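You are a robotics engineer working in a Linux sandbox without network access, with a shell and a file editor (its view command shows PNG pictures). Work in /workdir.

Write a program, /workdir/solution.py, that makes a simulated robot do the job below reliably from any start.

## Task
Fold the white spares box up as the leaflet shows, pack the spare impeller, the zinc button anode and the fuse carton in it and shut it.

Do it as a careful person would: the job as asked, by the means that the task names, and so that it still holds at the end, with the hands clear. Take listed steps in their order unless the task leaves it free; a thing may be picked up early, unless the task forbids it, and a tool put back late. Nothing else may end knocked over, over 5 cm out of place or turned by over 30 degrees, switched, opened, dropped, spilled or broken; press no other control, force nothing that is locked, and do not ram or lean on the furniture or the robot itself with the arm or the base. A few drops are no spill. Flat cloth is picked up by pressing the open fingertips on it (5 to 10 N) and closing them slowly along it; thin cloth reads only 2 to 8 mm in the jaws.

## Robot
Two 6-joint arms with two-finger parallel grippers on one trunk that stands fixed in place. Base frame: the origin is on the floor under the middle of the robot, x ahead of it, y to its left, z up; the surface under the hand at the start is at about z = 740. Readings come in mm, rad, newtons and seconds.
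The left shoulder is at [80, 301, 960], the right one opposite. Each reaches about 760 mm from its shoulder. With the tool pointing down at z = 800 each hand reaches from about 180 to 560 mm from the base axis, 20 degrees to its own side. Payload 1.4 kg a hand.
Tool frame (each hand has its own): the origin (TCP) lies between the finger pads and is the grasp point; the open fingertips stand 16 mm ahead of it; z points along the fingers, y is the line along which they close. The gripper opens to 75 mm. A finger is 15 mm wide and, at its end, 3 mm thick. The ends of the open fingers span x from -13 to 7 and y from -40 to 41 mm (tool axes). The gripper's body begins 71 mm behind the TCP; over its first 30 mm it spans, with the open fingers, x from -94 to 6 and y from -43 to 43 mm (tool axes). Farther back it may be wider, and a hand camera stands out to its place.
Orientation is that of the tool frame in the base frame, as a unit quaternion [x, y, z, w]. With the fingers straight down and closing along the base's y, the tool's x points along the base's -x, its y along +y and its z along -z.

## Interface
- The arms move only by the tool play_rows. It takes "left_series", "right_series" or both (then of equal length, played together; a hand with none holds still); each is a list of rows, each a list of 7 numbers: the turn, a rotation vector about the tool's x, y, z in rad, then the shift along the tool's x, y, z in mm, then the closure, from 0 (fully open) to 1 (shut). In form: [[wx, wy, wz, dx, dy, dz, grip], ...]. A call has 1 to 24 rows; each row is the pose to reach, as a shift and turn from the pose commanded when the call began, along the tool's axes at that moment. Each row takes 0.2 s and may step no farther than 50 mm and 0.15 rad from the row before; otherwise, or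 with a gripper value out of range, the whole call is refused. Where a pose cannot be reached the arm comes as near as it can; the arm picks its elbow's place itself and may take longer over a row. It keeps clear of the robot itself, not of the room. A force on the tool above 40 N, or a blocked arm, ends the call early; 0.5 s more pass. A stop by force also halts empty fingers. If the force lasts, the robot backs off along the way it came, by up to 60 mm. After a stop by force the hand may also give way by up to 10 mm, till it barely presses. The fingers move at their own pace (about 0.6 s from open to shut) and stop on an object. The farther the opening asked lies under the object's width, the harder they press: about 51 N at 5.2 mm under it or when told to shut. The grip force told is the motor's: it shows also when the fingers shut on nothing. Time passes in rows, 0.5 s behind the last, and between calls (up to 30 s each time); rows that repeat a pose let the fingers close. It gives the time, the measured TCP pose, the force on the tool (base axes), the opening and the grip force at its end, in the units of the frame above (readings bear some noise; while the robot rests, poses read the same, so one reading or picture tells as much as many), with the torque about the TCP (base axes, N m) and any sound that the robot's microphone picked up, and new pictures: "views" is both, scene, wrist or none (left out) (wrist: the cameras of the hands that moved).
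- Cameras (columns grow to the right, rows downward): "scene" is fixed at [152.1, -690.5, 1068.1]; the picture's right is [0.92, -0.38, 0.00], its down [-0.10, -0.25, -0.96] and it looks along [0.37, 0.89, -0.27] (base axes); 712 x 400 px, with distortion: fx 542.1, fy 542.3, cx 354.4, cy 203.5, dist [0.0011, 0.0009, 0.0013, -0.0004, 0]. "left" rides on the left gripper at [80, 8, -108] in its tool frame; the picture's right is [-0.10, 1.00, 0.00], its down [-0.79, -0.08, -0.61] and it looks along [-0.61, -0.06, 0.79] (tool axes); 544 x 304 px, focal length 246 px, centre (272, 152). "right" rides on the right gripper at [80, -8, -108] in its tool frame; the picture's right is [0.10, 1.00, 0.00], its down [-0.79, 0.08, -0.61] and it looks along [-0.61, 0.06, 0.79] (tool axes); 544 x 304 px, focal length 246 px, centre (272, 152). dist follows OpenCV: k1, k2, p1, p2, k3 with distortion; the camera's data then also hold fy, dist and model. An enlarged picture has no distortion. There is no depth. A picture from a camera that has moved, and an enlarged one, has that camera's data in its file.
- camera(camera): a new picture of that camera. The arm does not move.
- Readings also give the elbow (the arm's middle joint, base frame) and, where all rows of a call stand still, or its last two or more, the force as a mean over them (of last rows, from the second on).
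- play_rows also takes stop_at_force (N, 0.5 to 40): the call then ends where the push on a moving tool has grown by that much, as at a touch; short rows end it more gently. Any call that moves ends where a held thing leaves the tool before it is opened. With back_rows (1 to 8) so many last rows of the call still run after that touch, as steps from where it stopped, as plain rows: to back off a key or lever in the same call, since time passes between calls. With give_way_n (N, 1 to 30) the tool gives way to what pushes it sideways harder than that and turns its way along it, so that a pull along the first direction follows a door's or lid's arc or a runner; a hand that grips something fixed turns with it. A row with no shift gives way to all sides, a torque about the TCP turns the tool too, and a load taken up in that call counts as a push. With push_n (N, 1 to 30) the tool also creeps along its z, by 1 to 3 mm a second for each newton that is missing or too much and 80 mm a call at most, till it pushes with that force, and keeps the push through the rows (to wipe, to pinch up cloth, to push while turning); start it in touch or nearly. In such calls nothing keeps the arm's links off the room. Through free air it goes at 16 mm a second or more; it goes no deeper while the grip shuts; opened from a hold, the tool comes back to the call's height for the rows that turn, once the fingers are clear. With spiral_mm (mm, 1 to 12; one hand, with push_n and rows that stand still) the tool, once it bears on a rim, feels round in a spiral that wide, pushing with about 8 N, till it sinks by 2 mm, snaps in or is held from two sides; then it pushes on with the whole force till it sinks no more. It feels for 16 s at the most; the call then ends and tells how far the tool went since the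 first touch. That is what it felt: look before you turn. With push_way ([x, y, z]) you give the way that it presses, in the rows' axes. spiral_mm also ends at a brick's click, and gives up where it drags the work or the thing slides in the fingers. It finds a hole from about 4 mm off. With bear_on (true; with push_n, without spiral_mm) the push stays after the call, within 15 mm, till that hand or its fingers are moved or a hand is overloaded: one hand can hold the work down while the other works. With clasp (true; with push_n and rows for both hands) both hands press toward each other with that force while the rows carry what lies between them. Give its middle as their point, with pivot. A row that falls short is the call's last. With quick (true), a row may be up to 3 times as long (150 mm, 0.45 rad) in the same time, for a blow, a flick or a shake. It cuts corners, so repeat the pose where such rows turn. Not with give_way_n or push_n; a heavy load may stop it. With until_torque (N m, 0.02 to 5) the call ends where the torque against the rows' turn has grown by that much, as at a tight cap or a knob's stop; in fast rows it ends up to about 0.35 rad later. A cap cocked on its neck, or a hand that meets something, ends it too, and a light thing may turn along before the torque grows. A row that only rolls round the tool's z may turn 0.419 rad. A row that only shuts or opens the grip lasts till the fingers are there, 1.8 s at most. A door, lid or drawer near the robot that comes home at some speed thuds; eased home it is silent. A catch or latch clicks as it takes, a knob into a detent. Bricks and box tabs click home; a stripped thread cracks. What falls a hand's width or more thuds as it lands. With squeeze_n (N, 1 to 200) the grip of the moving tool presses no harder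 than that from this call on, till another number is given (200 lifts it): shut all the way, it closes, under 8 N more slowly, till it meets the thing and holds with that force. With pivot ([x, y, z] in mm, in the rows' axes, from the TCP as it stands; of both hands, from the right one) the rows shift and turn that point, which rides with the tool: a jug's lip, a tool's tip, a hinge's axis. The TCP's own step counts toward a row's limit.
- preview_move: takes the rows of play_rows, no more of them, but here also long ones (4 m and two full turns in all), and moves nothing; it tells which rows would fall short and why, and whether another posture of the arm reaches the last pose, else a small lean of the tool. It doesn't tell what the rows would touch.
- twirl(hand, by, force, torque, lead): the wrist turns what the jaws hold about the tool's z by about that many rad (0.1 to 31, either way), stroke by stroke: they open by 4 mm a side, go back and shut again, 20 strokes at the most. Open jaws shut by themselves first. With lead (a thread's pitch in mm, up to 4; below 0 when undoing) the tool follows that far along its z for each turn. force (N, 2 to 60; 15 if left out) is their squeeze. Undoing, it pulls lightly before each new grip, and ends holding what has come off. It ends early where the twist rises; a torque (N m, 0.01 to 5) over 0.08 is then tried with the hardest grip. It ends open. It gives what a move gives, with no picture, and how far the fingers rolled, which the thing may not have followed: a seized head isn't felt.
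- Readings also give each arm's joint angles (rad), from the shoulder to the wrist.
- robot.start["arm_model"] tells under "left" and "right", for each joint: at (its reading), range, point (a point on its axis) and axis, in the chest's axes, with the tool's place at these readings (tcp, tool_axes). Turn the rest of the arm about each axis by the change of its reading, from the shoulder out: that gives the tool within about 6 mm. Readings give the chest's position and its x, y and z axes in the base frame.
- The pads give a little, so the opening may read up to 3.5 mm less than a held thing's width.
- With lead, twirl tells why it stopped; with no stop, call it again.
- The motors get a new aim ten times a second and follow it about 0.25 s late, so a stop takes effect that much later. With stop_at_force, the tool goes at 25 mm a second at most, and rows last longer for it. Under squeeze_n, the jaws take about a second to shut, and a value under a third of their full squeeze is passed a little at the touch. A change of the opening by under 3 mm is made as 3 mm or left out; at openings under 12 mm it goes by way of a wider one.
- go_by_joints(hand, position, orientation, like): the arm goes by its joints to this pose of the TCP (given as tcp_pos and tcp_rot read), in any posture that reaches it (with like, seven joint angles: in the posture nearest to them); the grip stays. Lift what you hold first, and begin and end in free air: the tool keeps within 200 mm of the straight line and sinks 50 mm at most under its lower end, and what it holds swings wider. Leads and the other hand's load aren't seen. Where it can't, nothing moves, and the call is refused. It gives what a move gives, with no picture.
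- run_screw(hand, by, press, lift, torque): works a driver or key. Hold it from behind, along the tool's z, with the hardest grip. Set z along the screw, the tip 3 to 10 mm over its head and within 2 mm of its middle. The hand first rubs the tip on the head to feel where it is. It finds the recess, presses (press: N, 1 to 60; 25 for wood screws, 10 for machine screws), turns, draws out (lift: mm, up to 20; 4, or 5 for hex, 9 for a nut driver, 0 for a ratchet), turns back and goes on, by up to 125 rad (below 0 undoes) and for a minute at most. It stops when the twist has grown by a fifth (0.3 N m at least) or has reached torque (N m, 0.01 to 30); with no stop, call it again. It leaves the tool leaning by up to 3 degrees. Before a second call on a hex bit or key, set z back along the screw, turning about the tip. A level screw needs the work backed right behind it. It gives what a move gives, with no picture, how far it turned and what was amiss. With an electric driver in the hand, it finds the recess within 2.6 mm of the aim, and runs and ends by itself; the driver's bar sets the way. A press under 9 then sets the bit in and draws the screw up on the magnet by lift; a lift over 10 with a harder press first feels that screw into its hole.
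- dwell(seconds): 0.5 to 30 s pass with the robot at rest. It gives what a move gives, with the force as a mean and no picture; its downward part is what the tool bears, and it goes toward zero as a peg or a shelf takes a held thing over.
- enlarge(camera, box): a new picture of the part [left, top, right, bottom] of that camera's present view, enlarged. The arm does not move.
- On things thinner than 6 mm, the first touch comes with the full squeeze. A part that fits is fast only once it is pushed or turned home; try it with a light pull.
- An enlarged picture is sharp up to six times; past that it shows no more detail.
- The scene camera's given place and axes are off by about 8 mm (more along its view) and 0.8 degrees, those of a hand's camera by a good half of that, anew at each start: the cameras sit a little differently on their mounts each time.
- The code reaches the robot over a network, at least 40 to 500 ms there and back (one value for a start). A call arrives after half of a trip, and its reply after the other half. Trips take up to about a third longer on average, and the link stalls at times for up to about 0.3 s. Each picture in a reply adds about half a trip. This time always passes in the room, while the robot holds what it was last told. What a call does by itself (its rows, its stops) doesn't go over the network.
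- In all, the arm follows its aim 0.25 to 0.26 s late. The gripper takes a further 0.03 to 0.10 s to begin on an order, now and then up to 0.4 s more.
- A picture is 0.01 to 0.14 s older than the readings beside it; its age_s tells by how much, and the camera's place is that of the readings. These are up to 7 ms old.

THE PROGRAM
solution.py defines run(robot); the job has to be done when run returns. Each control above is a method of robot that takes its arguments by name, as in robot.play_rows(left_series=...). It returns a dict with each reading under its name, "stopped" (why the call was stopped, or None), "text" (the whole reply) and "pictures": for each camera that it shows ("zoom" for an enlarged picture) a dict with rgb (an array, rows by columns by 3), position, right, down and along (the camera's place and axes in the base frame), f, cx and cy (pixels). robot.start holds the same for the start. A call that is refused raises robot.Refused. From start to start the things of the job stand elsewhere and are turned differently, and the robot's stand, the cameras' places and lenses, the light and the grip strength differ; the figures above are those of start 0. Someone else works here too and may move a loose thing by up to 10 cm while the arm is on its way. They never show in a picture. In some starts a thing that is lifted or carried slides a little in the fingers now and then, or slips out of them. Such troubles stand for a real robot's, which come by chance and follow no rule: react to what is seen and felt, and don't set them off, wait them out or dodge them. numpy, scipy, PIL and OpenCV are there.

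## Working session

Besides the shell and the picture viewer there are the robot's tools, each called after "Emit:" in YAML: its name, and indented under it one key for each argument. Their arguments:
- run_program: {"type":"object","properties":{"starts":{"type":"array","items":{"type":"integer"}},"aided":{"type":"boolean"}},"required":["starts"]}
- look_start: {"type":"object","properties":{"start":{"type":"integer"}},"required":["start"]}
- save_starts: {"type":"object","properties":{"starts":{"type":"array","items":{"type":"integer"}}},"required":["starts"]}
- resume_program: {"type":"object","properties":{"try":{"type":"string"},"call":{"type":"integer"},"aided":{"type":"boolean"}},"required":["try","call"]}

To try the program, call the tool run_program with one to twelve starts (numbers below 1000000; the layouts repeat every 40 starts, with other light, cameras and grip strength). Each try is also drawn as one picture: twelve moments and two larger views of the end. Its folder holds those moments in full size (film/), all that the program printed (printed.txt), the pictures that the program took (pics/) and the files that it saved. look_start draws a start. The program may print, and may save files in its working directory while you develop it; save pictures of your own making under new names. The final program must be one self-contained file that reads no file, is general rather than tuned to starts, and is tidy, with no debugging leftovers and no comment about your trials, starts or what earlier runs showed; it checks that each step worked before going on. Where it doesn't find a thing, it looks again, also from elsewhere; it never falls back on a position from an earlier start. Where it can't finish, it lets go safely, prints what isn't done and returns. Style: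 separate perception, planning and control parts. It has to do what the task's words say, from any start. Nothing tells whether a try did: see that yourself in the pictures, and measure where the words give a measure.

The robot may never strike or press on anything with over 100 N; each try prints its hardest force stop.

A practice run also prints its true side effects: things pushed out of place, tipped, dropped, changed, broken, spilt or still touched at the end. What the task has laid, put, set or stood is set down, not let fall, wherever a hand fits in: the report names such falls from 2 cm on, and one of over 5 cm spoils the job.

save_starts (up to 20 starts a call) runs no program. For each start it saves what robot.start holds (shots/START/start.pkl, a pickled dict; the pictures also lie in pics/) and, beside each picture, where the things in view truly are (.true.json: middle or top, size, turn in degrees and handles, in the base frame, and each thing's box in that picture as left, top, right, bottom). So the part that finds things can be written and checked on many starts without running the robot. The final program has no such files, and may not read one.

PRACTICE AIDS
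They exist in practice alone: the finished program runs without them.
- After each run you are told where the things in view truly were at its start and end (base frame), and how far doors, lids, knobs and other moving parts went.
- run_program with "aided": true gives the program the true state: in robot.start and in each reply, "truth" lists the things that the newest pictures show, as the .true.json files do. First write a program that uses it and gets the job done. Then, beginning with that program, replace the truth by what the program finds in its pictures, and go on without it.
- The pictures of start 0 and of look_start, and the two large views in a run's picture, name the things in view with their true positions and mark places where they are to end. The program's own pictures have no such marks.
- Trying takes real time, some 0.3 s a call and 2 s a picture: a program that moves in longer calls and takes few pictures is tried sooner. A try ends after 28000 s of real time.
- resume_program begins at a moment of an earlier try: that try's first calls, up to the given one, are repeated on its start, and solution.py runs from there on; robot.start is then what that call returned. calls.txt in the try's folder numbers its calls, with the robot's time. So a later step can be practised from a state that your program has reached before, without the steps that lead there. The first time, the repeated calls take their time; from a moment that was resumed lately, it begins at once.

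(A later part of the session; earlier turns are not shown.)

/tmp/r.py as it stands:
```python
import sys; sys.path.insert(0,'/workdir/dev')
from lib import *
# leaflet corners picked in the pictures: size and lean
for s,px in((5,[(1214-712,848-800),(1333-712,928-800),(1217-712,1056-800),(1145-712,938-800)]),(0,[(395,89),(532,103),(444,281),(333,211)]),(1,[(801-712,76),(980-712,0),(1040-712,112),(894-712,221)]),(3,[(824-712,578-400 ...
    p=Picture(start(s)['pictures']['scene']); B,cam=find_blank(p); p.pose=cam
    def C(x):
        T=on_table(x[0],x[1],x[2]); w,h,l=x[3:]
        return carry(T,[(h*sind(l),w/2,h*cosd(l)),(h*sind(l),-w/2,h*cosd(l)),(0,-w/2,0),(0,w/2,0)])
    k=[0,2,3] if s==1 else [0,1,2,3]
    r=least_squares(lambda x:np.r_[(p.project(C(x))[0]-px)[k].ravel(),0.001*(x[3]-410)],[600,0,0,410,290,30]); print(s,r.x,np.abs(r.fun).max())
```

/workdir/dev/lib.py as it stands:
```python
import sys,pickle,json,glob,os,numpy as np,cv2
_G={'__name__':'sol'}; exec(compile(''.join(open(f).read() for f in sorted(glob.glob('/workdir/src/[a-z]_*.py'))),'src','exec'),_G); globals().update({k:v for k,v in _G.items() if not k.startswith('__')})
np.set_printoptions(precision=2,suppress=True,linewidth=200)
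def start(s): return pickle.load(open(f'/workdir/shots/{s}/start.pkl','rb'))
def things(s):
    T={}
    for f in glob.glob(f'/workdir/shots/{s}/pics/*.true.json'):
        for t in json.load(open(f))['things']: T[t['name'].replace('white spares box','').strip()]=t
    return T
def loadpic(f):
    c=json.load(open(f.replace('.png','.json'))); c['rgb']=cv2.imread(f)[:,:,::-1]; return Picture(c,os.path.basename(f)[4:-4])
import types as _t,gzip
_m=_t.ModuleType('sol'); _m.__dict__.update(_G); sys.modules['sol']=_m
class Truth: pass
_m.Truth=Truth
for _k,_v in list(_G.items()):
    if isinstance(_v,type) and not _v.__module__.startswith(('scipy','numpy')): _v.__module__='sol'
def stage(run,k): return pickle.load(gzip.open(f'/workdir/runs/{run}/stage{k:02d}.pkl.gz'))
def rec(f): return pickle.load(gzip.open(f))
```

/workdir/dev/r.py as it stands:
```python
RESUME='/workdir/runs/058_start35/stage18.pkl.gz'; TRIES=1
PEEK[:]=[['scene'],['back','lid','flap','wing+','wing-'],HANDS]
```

View /workdir/tmp.png

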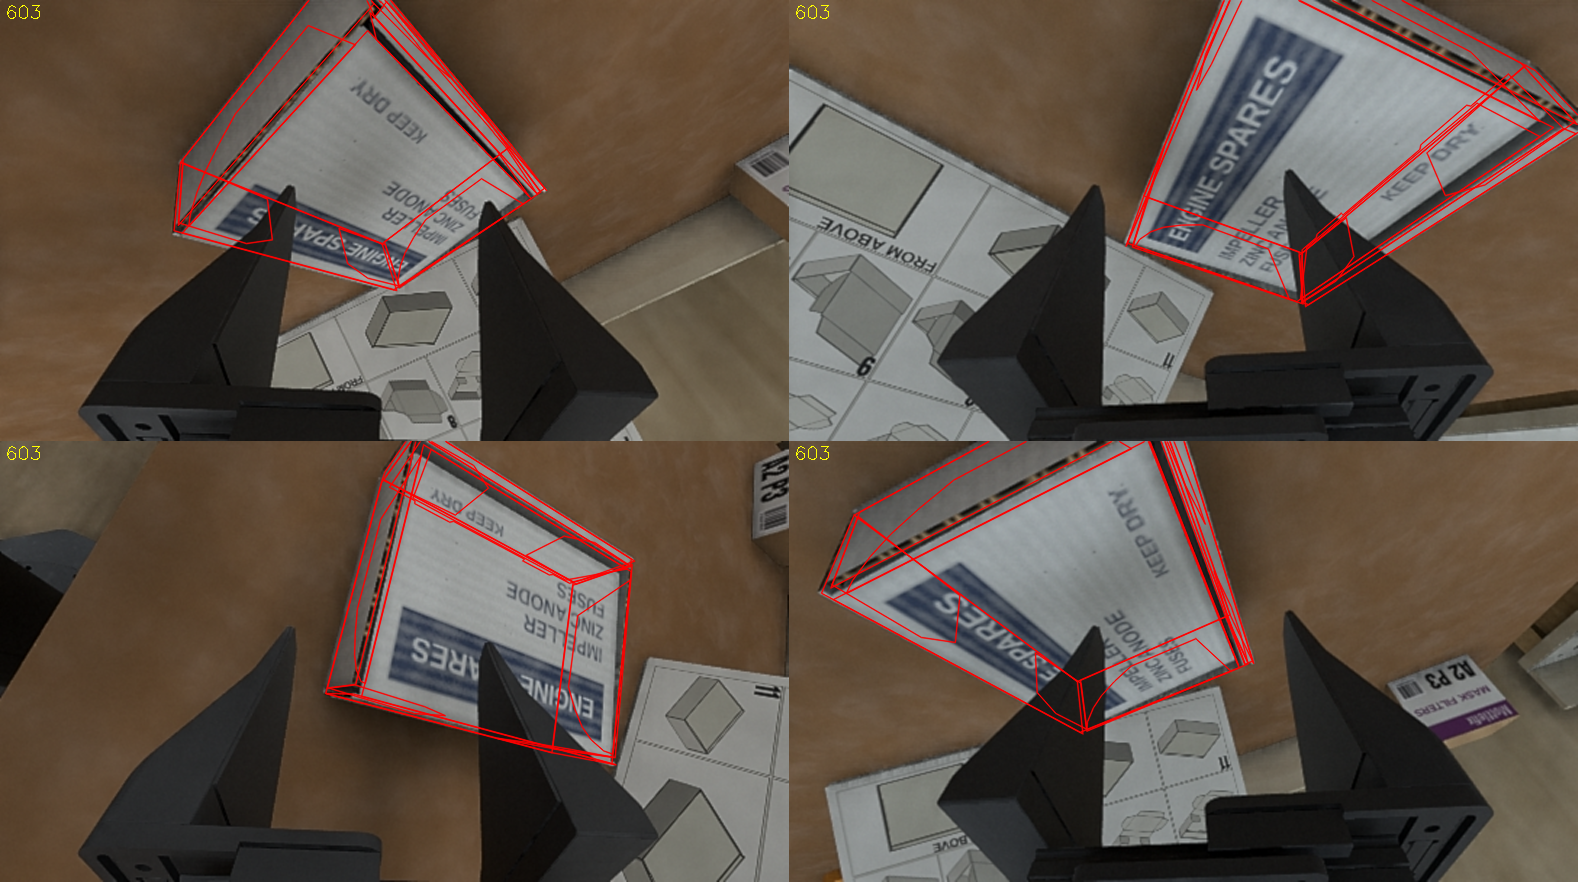

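```bash
cd /workdir; wc -l src/*.py dev/h.py dev/r.py; cat b.sh
```

```text
   136 src/a_geometry.py
   170 src/b_arm.py
   165 src/c_box.py
   208 src/d_see.py
   156 src/d_seeb.py
   186 src/d_seec.py
   243 src/e_plan.py
   342 src/e_planb.py
   213 src/e_planc.py
   198 src/f_control.py
   507 src/g_job.py
   141 dev/h.py
     2 dev/r.py
  2667 total
#!/bin/bash
# ./b.sh            -> clean solution ; ./b.sh dev/x.py ... -> with dev harness
cd /workdir; cat $(LC_ALL=C ls src/[a-z]_*.py) "$@" > solution.py; python3 -m py_compile solution.py
```

```bash
cd /workdir; cat src/g_job.py
```

```text
Hold = collections.namedtuple("Hold", "holder hand place")


class Worker(Layout):
    """Moves the hands among the things, and keeps its idea of them up to date."""

    def __init__(self, arms):
        super().__init__(on_table(400, 0, 0))
        self.arms, self.models = arms, arms.model
        self.palettes, self.leads = {}, {name: [] for name in SPARES}
        self.held, self.busy, self.seen, self.packed = None, set(), False, set()
        self.otherwise = {}  # the other angles that the creases worked since the last look may have

    # ----- Moving

    def travel(self, hand, q, grip=None):
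        """Take a hand through free air to these joint angles."""
        arms, other = self.arms, opposite(hand)
        grip = arms.grip[hand] if grip is None else grip
        width = max(arms.width(hand), OPENING * (1 - grip))
        arms.swing(hand, self.route(self.models[hand], arms.wanted[hand], q, width, arms.hands()[other]), grip)

    def go_to(self, hand, T, grip=None):
        self.travel(hand, self.models[hand].joints_for(T)[0], grip)
        self.arms.settle(hand)

    def park(self, hand):
        if np.abs(self.arms.wanted[hand] - PARK[hand]).max() > 0.01:
            self.travel(hand, PARK[hand])

    def make_way(self, hand, poses):
        """Park the other hand if it is idle and near any of these poses."""
        other = opposite(hand)
        at, width = self.arms.hands()[other]
        if other not in self.busy and any(hands_apart({hand: T, other: at}, {hand: OPENING, other: width}) < 90 for T in poses):
            self.park(other)

    def perform(self, script):
        arms, hand = self.arms, script.hand
        if all(h == hand for h, _, _ in script.poses()):
            self.make_way(hand, [T for _, T, _ in script.poses()][::3])
        before = {**{name: self.angles[name] for name in script.result}, **self.otherwise}
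        self.seen, self.otherwise = False, {**script.result, **self.otherwise}
        for stroke in script.strokes:
            if stroke.free:
                self.go_to(hand, stroke.ways[hand][0].T, stroke.ways[hand][0].grip)
            elif stroke.ways:
                arms.move(stroke.ways, stroke.step, **({"squeeze_n": stroke.squeeze} if stroke.squeeze else {}))
            if stroke.insist:
                arms.catch_up(stroke.ways)
            if stroke.reads and not stroke.reads[0] <= arms.width(hand) <= stroke.reads[1]:
                raise Hitch(f"the {hand} jaws read {arms.width(hand):.1f} mm where they should hold card")
            if stroke.hold:
                arms.wait(stroke.hold)
        self.angles.update(script.result)
        self.otherwise = before

    def back_off(self, hand):
        """Let go of whatever the hand has and draw it back."""
        arms = self.arms
        T = arms.at(hand)
        grip = closure(arms.width(hand) + 22) if 0.3 < arms.width(hand) < 60 else arms.grip[hand]
        away = [backed(T, 45), shifted(T, 45 * Z)]
        away = max(away, key=lambda A: min(0, self.models[hand].joints_for(A)[1], self.clearances(hand, A, OPENING, {})["beam"]))
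        try:
            arms.move({hand: [T, Aim(T, grip=grip), T, T, away]}, 10)
        except Hitch as hitch:
            print("While drawing back:", hitch)
        self.busy.discard(hand)
        if self.held and self.held.hand == hand:
            self.held = None

    def hold(self, holder):
        script = holding(self, holder)
        self.held = Hold(holder, script.hand, self.place)
        self.perform(script)
        self.busy.add(script.hand)
        self.arms.ease(script.hand)

    def let_go(self):
        if self.held:
            holder, hand, _ = self.held
            T = self.arms.goal(hand)
            way = [T, shifted(T, 10 * Z)] if holder else [T, Aim(T, grip=closure(26)), T, T, shifted(T, 50 * Z)]
            self.arms.move({hand: way}, 10)
            self.busy.discard(hand)
            self.held = None

    # ----- Looking

    def photograph(self, camera):
        picture = self.arms.picture(camera)
        picture.classes = self.palettes[camera].classes(picture.rgb)
        for hand in HANDS:
            if len(self.load[hand]):
                picture.hidden = picture.hidden | picture.covered([carry(self.arms.at(hand), self.load[hand])], 4)
        picture.blind = self.blind(picture)
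        return picture

    def box_picture(self, hand):
        picture = self.photograph(hand)
        picture.hidden = picture.hidden | self.behind_spares(picture)
        picture.blind = picture.blind | picture.hidden
        return picture

    def look(self, hands, subject=(), doubt=1.0):
        """Bring the box's place and creases up to date, with an eye to the subject's creases."""
        arms, pictures, fit = self.arms, [], None
        expected, otherwise = dict(self.angles), {**self.angles, **self.otherwise}
        for hand in (list(hands) * 4)[:4]:
            if opposite(hand) not in self.busy:
                self.park(opposite(hand))
            q = self.box_view(self.models[hand], arms.hands(), subject, pictures)
            if q is None:
                continue
            self.travel(hand, q, OPEN)
            pictures.insert(0, self.box_picture(hand))
            fit = locate_box(pictures, self.place, expected, otherwise)
            if fit.misfit() < 2 * GOOD_FIT:
                self.set_place(fit.shape.place)
                self.angles = dict(fit.shape.angles)
            if fit.misfit() < GOOD_FIT and Doubt(fit.shape, subject, pictures).left().max() < doubt:
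                break
        if fit is None or fit.misfit() > 2 * GOOD_FIT:
            self.angles = expected
            raise Hitch("the box is not to be made out")
        self.seen, self.otherwise = True, {}

    def see_spares(self, picture):
        """Take in the spares that a picture shows well, and return their names."""
        masked, found = picture.blind | picture.covered(box_hulls(self.place, self.angles), 3), []
        for name in ("carton", "impeller", "anode"):
            spot = None if name in self.packed else spot_spares(picture, masked).get(name)
            if spot and spot[0] > 0.6 and gap(spot[1], picture.pose)[0] < 450:
                filled, place = fit_spare(picture, masked, name, spot[1])
                if filled > 0.55 and picture.clear(carry(place, 1.15 * SPARES[name].hull)).all():
                    self.spares[name] = place
                    found.append(name)
            if name in self.spares:
                masked = masked | picture.covered([carry(self.spares[name], SPARES[name].hull)], 2)
        return found

    def view(self, target, distance):
        """Point the camera of a free hand at the target; returns that hand, or None."""
        for hand in sorted(set(HANDS) - self.busy, key=lambda h: np.linalg.norm(target - arm_base(h))):
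            other = opposite(hand)
            beside_it = self.arms.hands()[other] if other in self.busy else (forward(other, PARK[other]), OPENING)
            q = self.plain_view(self.models[hand], target, distance, beside_it)
            if q is not None:
                self.make_way(hand, [self.models[hand].tool(q)])
                self.travel(hand, q, OPEN)
                return hand
        return None

    def find_spare(self, name):
        """Look at a spare from close by: where it was last seen, where it seemed to be, then all over the table."""
        last = [self.spares[name][:3, 3]] if name in self.spares else []
        sweep = [np.array([x, y, TABLE]) for x in (300, 470, 640) for y in range(-600, 601, 200)]
        sweep = sorted((p for p in sweep if self.table.inset(p) > -60), key=lambda p: np.linalg.norm(p - (last + [self.place[:3, 3]])[0]))
        for target, distance in [(p, 280) for p in last + self.leads[name][:3]] + [(p, 350) for p in last + sweep]:
            hand = self.view(target, distance)
            if hand and name in self.see_spares(self.photograph(hand)):
                at = self.spares[name][:3, 3]
                if np.linalg.norm(at - target) < 60 or ((hand := self.view(at, 280)) and name in self.see_spares(self.photograph(hand))):
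                    return self.spares[name]
        raise Trouble(f"the {name} is not to be found")


# =============================================================================
# The job
# =============================================================================

class Job(Worker):
    def __init__(self, arms):
        super().__init__(arms)
        self.calibration, self.bench, self.sites, self.site = Calibration(self.models), None, {}, None

    # ----- Getting to know the place

    def first_sight(self):
        """Find the flat blank, and return the scene camera's picture."""
        arms = self.arms
        arms.play({hand: [(PARK[hand], NO_PUSH, OPEN)] * 4 for hand in HANDS})
        self.leaflet = on_table(520, 0, 0)
        scene = arms.picture("scene")
        found = find_blank(scene) or find_blank(Picture(arms.robot.start["pictures"]["scene"], "scene"))
        for y in (150, -150, 0, 300, -300):
            if not found and (hand := self.view(np.array([400.0, y, TABLE]), 380)):
                found = find_blank(arms.picture(hand))
        if not found:
            raise Trouble("the flat box is not to be found")
        self.set_place(found[0])
        self.leaflet = on_table(max(480, carry(self.place, BLANK_RIM[0])[:, 0].max() - 30), self.place[1, 3], 0)
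        self.calibration.new_place(self.place)
        return scene

    def calibrate(self, hand, count):
        """Fit the arm's model to views of the flat blank, and return the pictures."""
        calibration, pictures, sighted = self.calibration, [], 0
        self.park(opposite(hand))
        for q in itertools.islice(self.blank_views(self.models[hand], len(calibration.guesses)), 2 * count + 4):
            self.travel(hand, q, OPEN)
            picture, known = self.arms.picture(hand), len(calibration.sightings[hand]) > 2
            sighting = (known and sight_blank(picture, self.place, 14)) or sight_blank(picture, self.place, 40)
            if not sighting:
                continue
            seen_at = picture.pose @ inverse(sighting[0])
            if known and np.linalg.norm((seen_at - self.place)[:2, 3]) > 15:
                calibration.new_place(seen_at)
                pictures = []
            calibration.add(hand, picture.joints, *sighting)
            pictures, sighted = pictures + [picture], sighted + 1
            if sighted == count:
                calibration.fingertips[hand] = find_fingertips(pictures, self.models[hand].mount) or calibration.fingertips.get(hand)
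            calibration.solve(2)
            self.set_place(calibration.place())
            if sighted == count:
                return pictures
        raise Trouble(f"the {hand} camera cannot make out the flat box")

    def survey(self):
        """Calibrate the arms, and find the table, the leaflet and the spares."""
        arms, pictures = self.arms, {"scene": [self.first_sight()]}
        for hand in HANDS:
            pictures[hand] = self.calibrate(hand, 6)
            for picture in pictures[hand]:
                arms.situate(picture)
            self.palettes[hand] = Palette(pictures[hand], self.place)
            for x, y in ((350, 450), (580, 380), (560, 60), (300, 120)):
                q = self.plain_view(self.models[hand], np.array([x, y * SIDE[hand], TABLE]), 340, arms.hands()[opposite(hand)])
                if q is not None:
                    self.travel(hand, q)
                    pictures[hand].append(arms.picture(hand))
        fit = locate_camera(pictures["scene"][0], self.place, 14)
        if fit:
            arms.scene_pose = pictures["scene"][0].pose = fit[0]
            self.palettes["scene"] = Palette(pictures["scene"], self.place)
        pictures = [picture for camera in self.palettes for picture in pictures[camera]]
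        self.bench = Bench(self.place)
        for picture in pictures:
            arms.situate(picture)
            picture.classes = self.palettes[picture.camera].classes(picture.rgb)
            self.bench.add(picture)
        self.table, leaflet = self.bench.outline(), self.bench.leaflet()
        self.leaflet = self.leaflet if leaflet is None else leaflet
        spots = [spot_spares(p, self.blind(p) | p.covered(box_hulls(self.place, self.angles), 3)) for p in pictures]
        for name in SPARES:
            for _, place in sorted((spot[name] for spot in spots if name in spot), key=lambda spot: -spot[0]):
                if all(np.linalg.norm(place[:3, 3] - lead) > 60 for lead in self.leads[name]):
                    self.leads[name].append(place[:3, 3])
        for name in ("carton", "impeller", "anode"):
            self.find_spare(name)
        self.sites = plan_sites(self, self.models)

    def clear_the_way(self):
        """Set aside the spares that lie where the card will slide or the hands will work."""
        path = [carry(blend(self.place, self.sites["tray"].place, s), BLANK_RIM[0][::2]) for s in np.linspace(0, 1.05, 12)]
        taken = np.vstack(path + [site.footprint() for site in self.sites.values()])
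        for _ in range(8):
            blocking = [name for name, at in self.spares.items()
                        if spare_distance(name, at, taken * (1, 1, 0) + TABLE * Z).min() < min(22, spare_distance(name, at, path[0]).min() - 3)]
            if not blocking:
                return
            self.set_aside(blocking[0], taken)
        raise Trouble("the spares cannot be set aside")

    def lay_out(self):
        """Slide the flat blank to where both hands can work on it, and calibrate the arms there."""
        self.clear_the_way()
        self.look([self.front_hand])
        self.bring("tray")
        self.calibration.new_place(self.place)
        for hand in (self.front_hand, self.lid_hand):
            self.calibrate(hand, 7)

    # ----- Folding

    def bring(self, name):
        """Move the box to the place for a group of steps."""
        site, arms, hand = self.sites[name], self.arms, self.front_hand
        for again in range(8):
            if site.will_do(self.place, again):
                self.site = name, self.place
                return
            if name == "tray":
                self.let_go()
                scripts, reached = drag(self, self.models, site.place)
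                for script in scripts:
                    self.perform(script)
                self.set_place(reached)
            else:
                if not self.held or self.held.holder:
                    self.let_go()
                    self.hold(None)
                self.park(self.lid_hand)
                T = site.place @ inverse(self.place) @ arms.goal(hand)
                arms.move({hand: [arms.goal(hand), T, T, Aim(T, -8 * Z)]}, 10)
                self.set_place(site.place)
                self.held = Hold(None, hand, self.place)
            self.look([self.lid_hand if self.held else hand])
        raise Trouble("the box cannot be brought within reach")

    def recover(self):
        """Get both hands off the box after a hitch, and see how it is now."""
        for hand in sorted(HANDS, key=lambda h: bool(self.held) and h == self.held.hand):
            if self.arms.at(hand)[2, 3] < TABLE + 220:
                self.back_off(hand)
        self.held, self.busy, self.seen = None, set(), False
        if self.table:
            self.look(HANDS, list(self.otherwise))

    def persist(self, action, tries=6):
        """Do action(earlier tries) until it goes without a hitch."""
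        for again in range(tries):
            try:
                if again:
                    self.recover()
                return action(again)
            except Hitch as hitch:
                print("A try failed, as", hitch)
        raise Trouble("all tries have failed")

    def get_ready(self, site, holder, subject=()):
        """Have the box in its place, held, and seen as it is now."""
        worker = opposite(holding(self, holder).hand)
        for _ in range(4):
            if self.site[0] != site or np.dot(gap(self.place, self.site[1]), (1, 4)) > 35:
                self.bring(site)
            if not self.held or self.held.holder != holder:
                self.let_go()
                self.hold(holder)
            if not self.seen:
                self.look([worker], subject)
            if gap(self.place, self.held.place)[0] < 12:
                return
            self.let_go()
        raise Hitch("the box does not stay where it is held")

    def fold(self, step, again):
        def folded():
            return all(self.angles[name] >= least for name, least in step.least.items())

        if again and folded() and ("inner" not in step.least or self.arms.clicks >= 2):
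            return
        self.get_ready(step.site, step.holder, step.least)
        script = step.plan(self, again)
        self.perform(script)
        if "inner" in step.least:
            self.seat_tabs()
        self.look([script.hand], step.least)
        if not folded():
            raise Hitch("the card does not stay folded")

    def seat_tabs(self):
        """With the fingers astride the double wall, work at it until both tabs have clicked home."""
        arms, hand = self.arms, self.front_hand
        for again in range(3):
            self.perform(squeeze_wall(self, True))
            for _ in range(3):
                if arms.clicks < 2:
                    self.perform(squeeze_wall(self, False))
            if arms.clicks < 2:
                self.perform(push_inner_wall(self))
            arms.move({hand: [shifted(arms.goal(hand), 65 * Z)]}, 12)
            self.look([hand], doubt=0.8)
            self.perform(press_wall_top(self))
            if arms.clicks >= 2:
                return
            self.perform(straddle_wall(self))
        raise Hitch("the inner wall's tabs do not click home")

    # ----- Packing

    def grasp(self, name, plan):
        """Pick a spare up as planned by plan(place); returns the transfer, or None if there is no way."""
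        arms, spare, transfer = self.arms, SPARES[name], None
        place = self.find_spare(name)
        for _ in range(5):
            del self.spares[name]
            before, transfer = transfer, plan(place)
            self.spares[name] = place
            if transfer is None:
                return None
            hand, T = transfer.hand, transfer.take
            if before and before.hand == hand and np.max(gap(before.take, T)) < 15:
                break
            self.make_way(hand, [T, transfer.put, shifted(transfer.put, 150 * Z)])
            self.go_to(hand, shifted(T, HOVER * Z), OPEN)
            if name not in self.see_spares(self.photograph(hand)):
                self.find_spare(name)
                transfer = None
            place = self.spares[name]
        else:
            raise Hitch(f"the {name} does not show clearly")
        arms.move({hand: [shifted(T, HOVER * Z), shifted(T, 25 * Z)]}, 15)
        arms.move({hand: [T, T]}, 8)
        arms.move({hand: [Aim(T, grip=SHUT)] * 5}, squeeze_n=spare.squeeze)
        del self.spares[name]
        self.load[hand] = carry(inverse(T) @ place, box_surface(spare.hull.min(0), spare.hull.max(0), 20))
        self.check_grip(hand, name)
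        arms.move({hand: [shifted(T, 35 * Z)]}, 10)
        self.check_grip(hand, name)
        return transfer

    def check_grip(self, hand, name):
        if abs(self.arms.width(hand) - SPARES[name].width) > 7:
            self.spares[name] = on_table(*self.arms.at(hand)[:2, 3], 0)
            self.load[hand] = np.zeros((0, 3))
            raise Hitch(f"the jaws read {self.arms.width(hand):.1f} mm where they should hold the {name}")

    def set_down(self, name, hand, T):
        arms = self.arms
        arms.move({hand: [shifted(T, 15 * Z), shifted(T, 3 * Z), Aim(T, -2 * Z), Aim(T, -2 * Z)]}, 10)
        self.check_grip(hand, name)
        arms.move({hand: [Aim(T, grip=closure(arms.width(hand) + 10)), T, T, shifted(T, (HOVER + 10) * Z)]}, 12)
        self.load[hand] = np.zeros((0, 3))

    def set_aside(self, name, taken):
        """Carry a spare to a free spot of the table that is easy to reach."""
        def plan(place):
            spots = free_spots(self, self.bench, name, place, taken)
            ways = (plan_transfer(self, self.models, name, place, spot) for spot in [*spots[:4], *spots[4::1 + len(spots) // 12]])
            return next(filter(None, ways), None)

        transfer = self.grasp(name, plan)
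        if transfer is None:
            raise Trouble(f"the {name} is out of reach")
        self.go_to(transfer.hand, shifted(transfer.put, 35 * Z))
        self.set_down(name, transfer.hand, transfer.put)
        self.spares[name] = transfer.place

    def pack(self, name):
        (u, v), along = SPARES[name].slot, self.u if name == "carton" else self.v
        self.bring("shut")
        self.let_go()
        transfer = self.grasp(name, lambda place: plan_transfer(self, self.models, name, place, self.spot(u, v, CARD), along))
        if transfer is None:
            self.set_aside(name, self.sites["shut"].footprint())
            raise Hitch(f"the {name} had to be moved first")
        hand, T = transfer.hand, transfer.put
        self.go_to(hand, shifted(T, HOVER * Z))
        self.check_grip(hand, name)
        self.set_down(name, hand, T)
        self.spares[name] = transfer.place
        self.packed.add(name)
        self.look([hand])

    # ----- Shutting

    def shut(self):
        self.bring("shut")
        self.let_go()
        self.look([self.lid_hand], ("back", "lid", "flap"), 0.85)
        self.perform(stop_in_front(self))
        self.busy.add(self.front_hand)
        self.perform(bring_lid_over(self))
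        self.busy.add(self.lid_hand)
        self.perform(tuck_flap(self))
        self.press_lid_home()
        self.busy.clear()
        self.arms.wait(HOLD_TIME)
        self.otherwise = {"back": 50.0, "lid": 45.0, "flap": 72.0}
        self.look(HANDS, ("lid", "flap"))
        if min(self.angles["back"], self.angles["lid"]) < 85 or self.angles["flap"] < 80:
            raise Hitch("the lid does not stay shut")

    def press_lid_home(self):
        arms, hand, force = self.arms, self.lid_hand, 3.0
        T = on_lid(self, 90, 90).T
        while (high := arms.at(hand)[2, 3] - T[2, 3]) > -0.5 and force < 14:
            force += min(0.5 * high + 0.8, 2.5)
            arms.move({hand: [on_lid(self, 90, 90, force=force, ahead=1)] * 3})
        arms.wait(HOLD_TIME)
        arms.move({hand: [T, shifted(T, 20 * Z), shifted(T, 60 * Z)]}, 6)
        self.angles.update(back=89.0, lid=90.0, flap=90.0)

    def stages(self):
        """What there is to do, in order: (description, action that is told the number of earlier tries)."""
        yield "look over the table", lambda again: self.survey()
        yield "lay the flat box within reach", lambda again: self.lay_out()
        for step in procedure(self):
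            yield step.what, lambda again, step=step: self.fold(step, again)
        for name in SPARES:
            yield f"pack the {name}", lambda again, name=name: name in self.packed or self.pack(name)
        yield "shut the box", lambda again: self.shut()

    def withdraw(self):
        """Leave the hands empty and clear of everything."""
        for hand in HANDS:
            if self.arms.at(hand)[2, 3] < TABLE + 120:
                self.back_off(hand)
        for hand in HANDS:
            self.park(hand)


def run(robot):
    job = Job(Arms(robot))
    stages = job.stages()
    for what, action in stages:
        try:
            job.persist(action)
        except (Trouble, robot.Refused) as trouble:
            print(f"Stopped, as {trouble}. Not done:", "; ".join(dict.fromkeys([what] + [later for later, _ in stages])))
            break
    job.withdraw()
```

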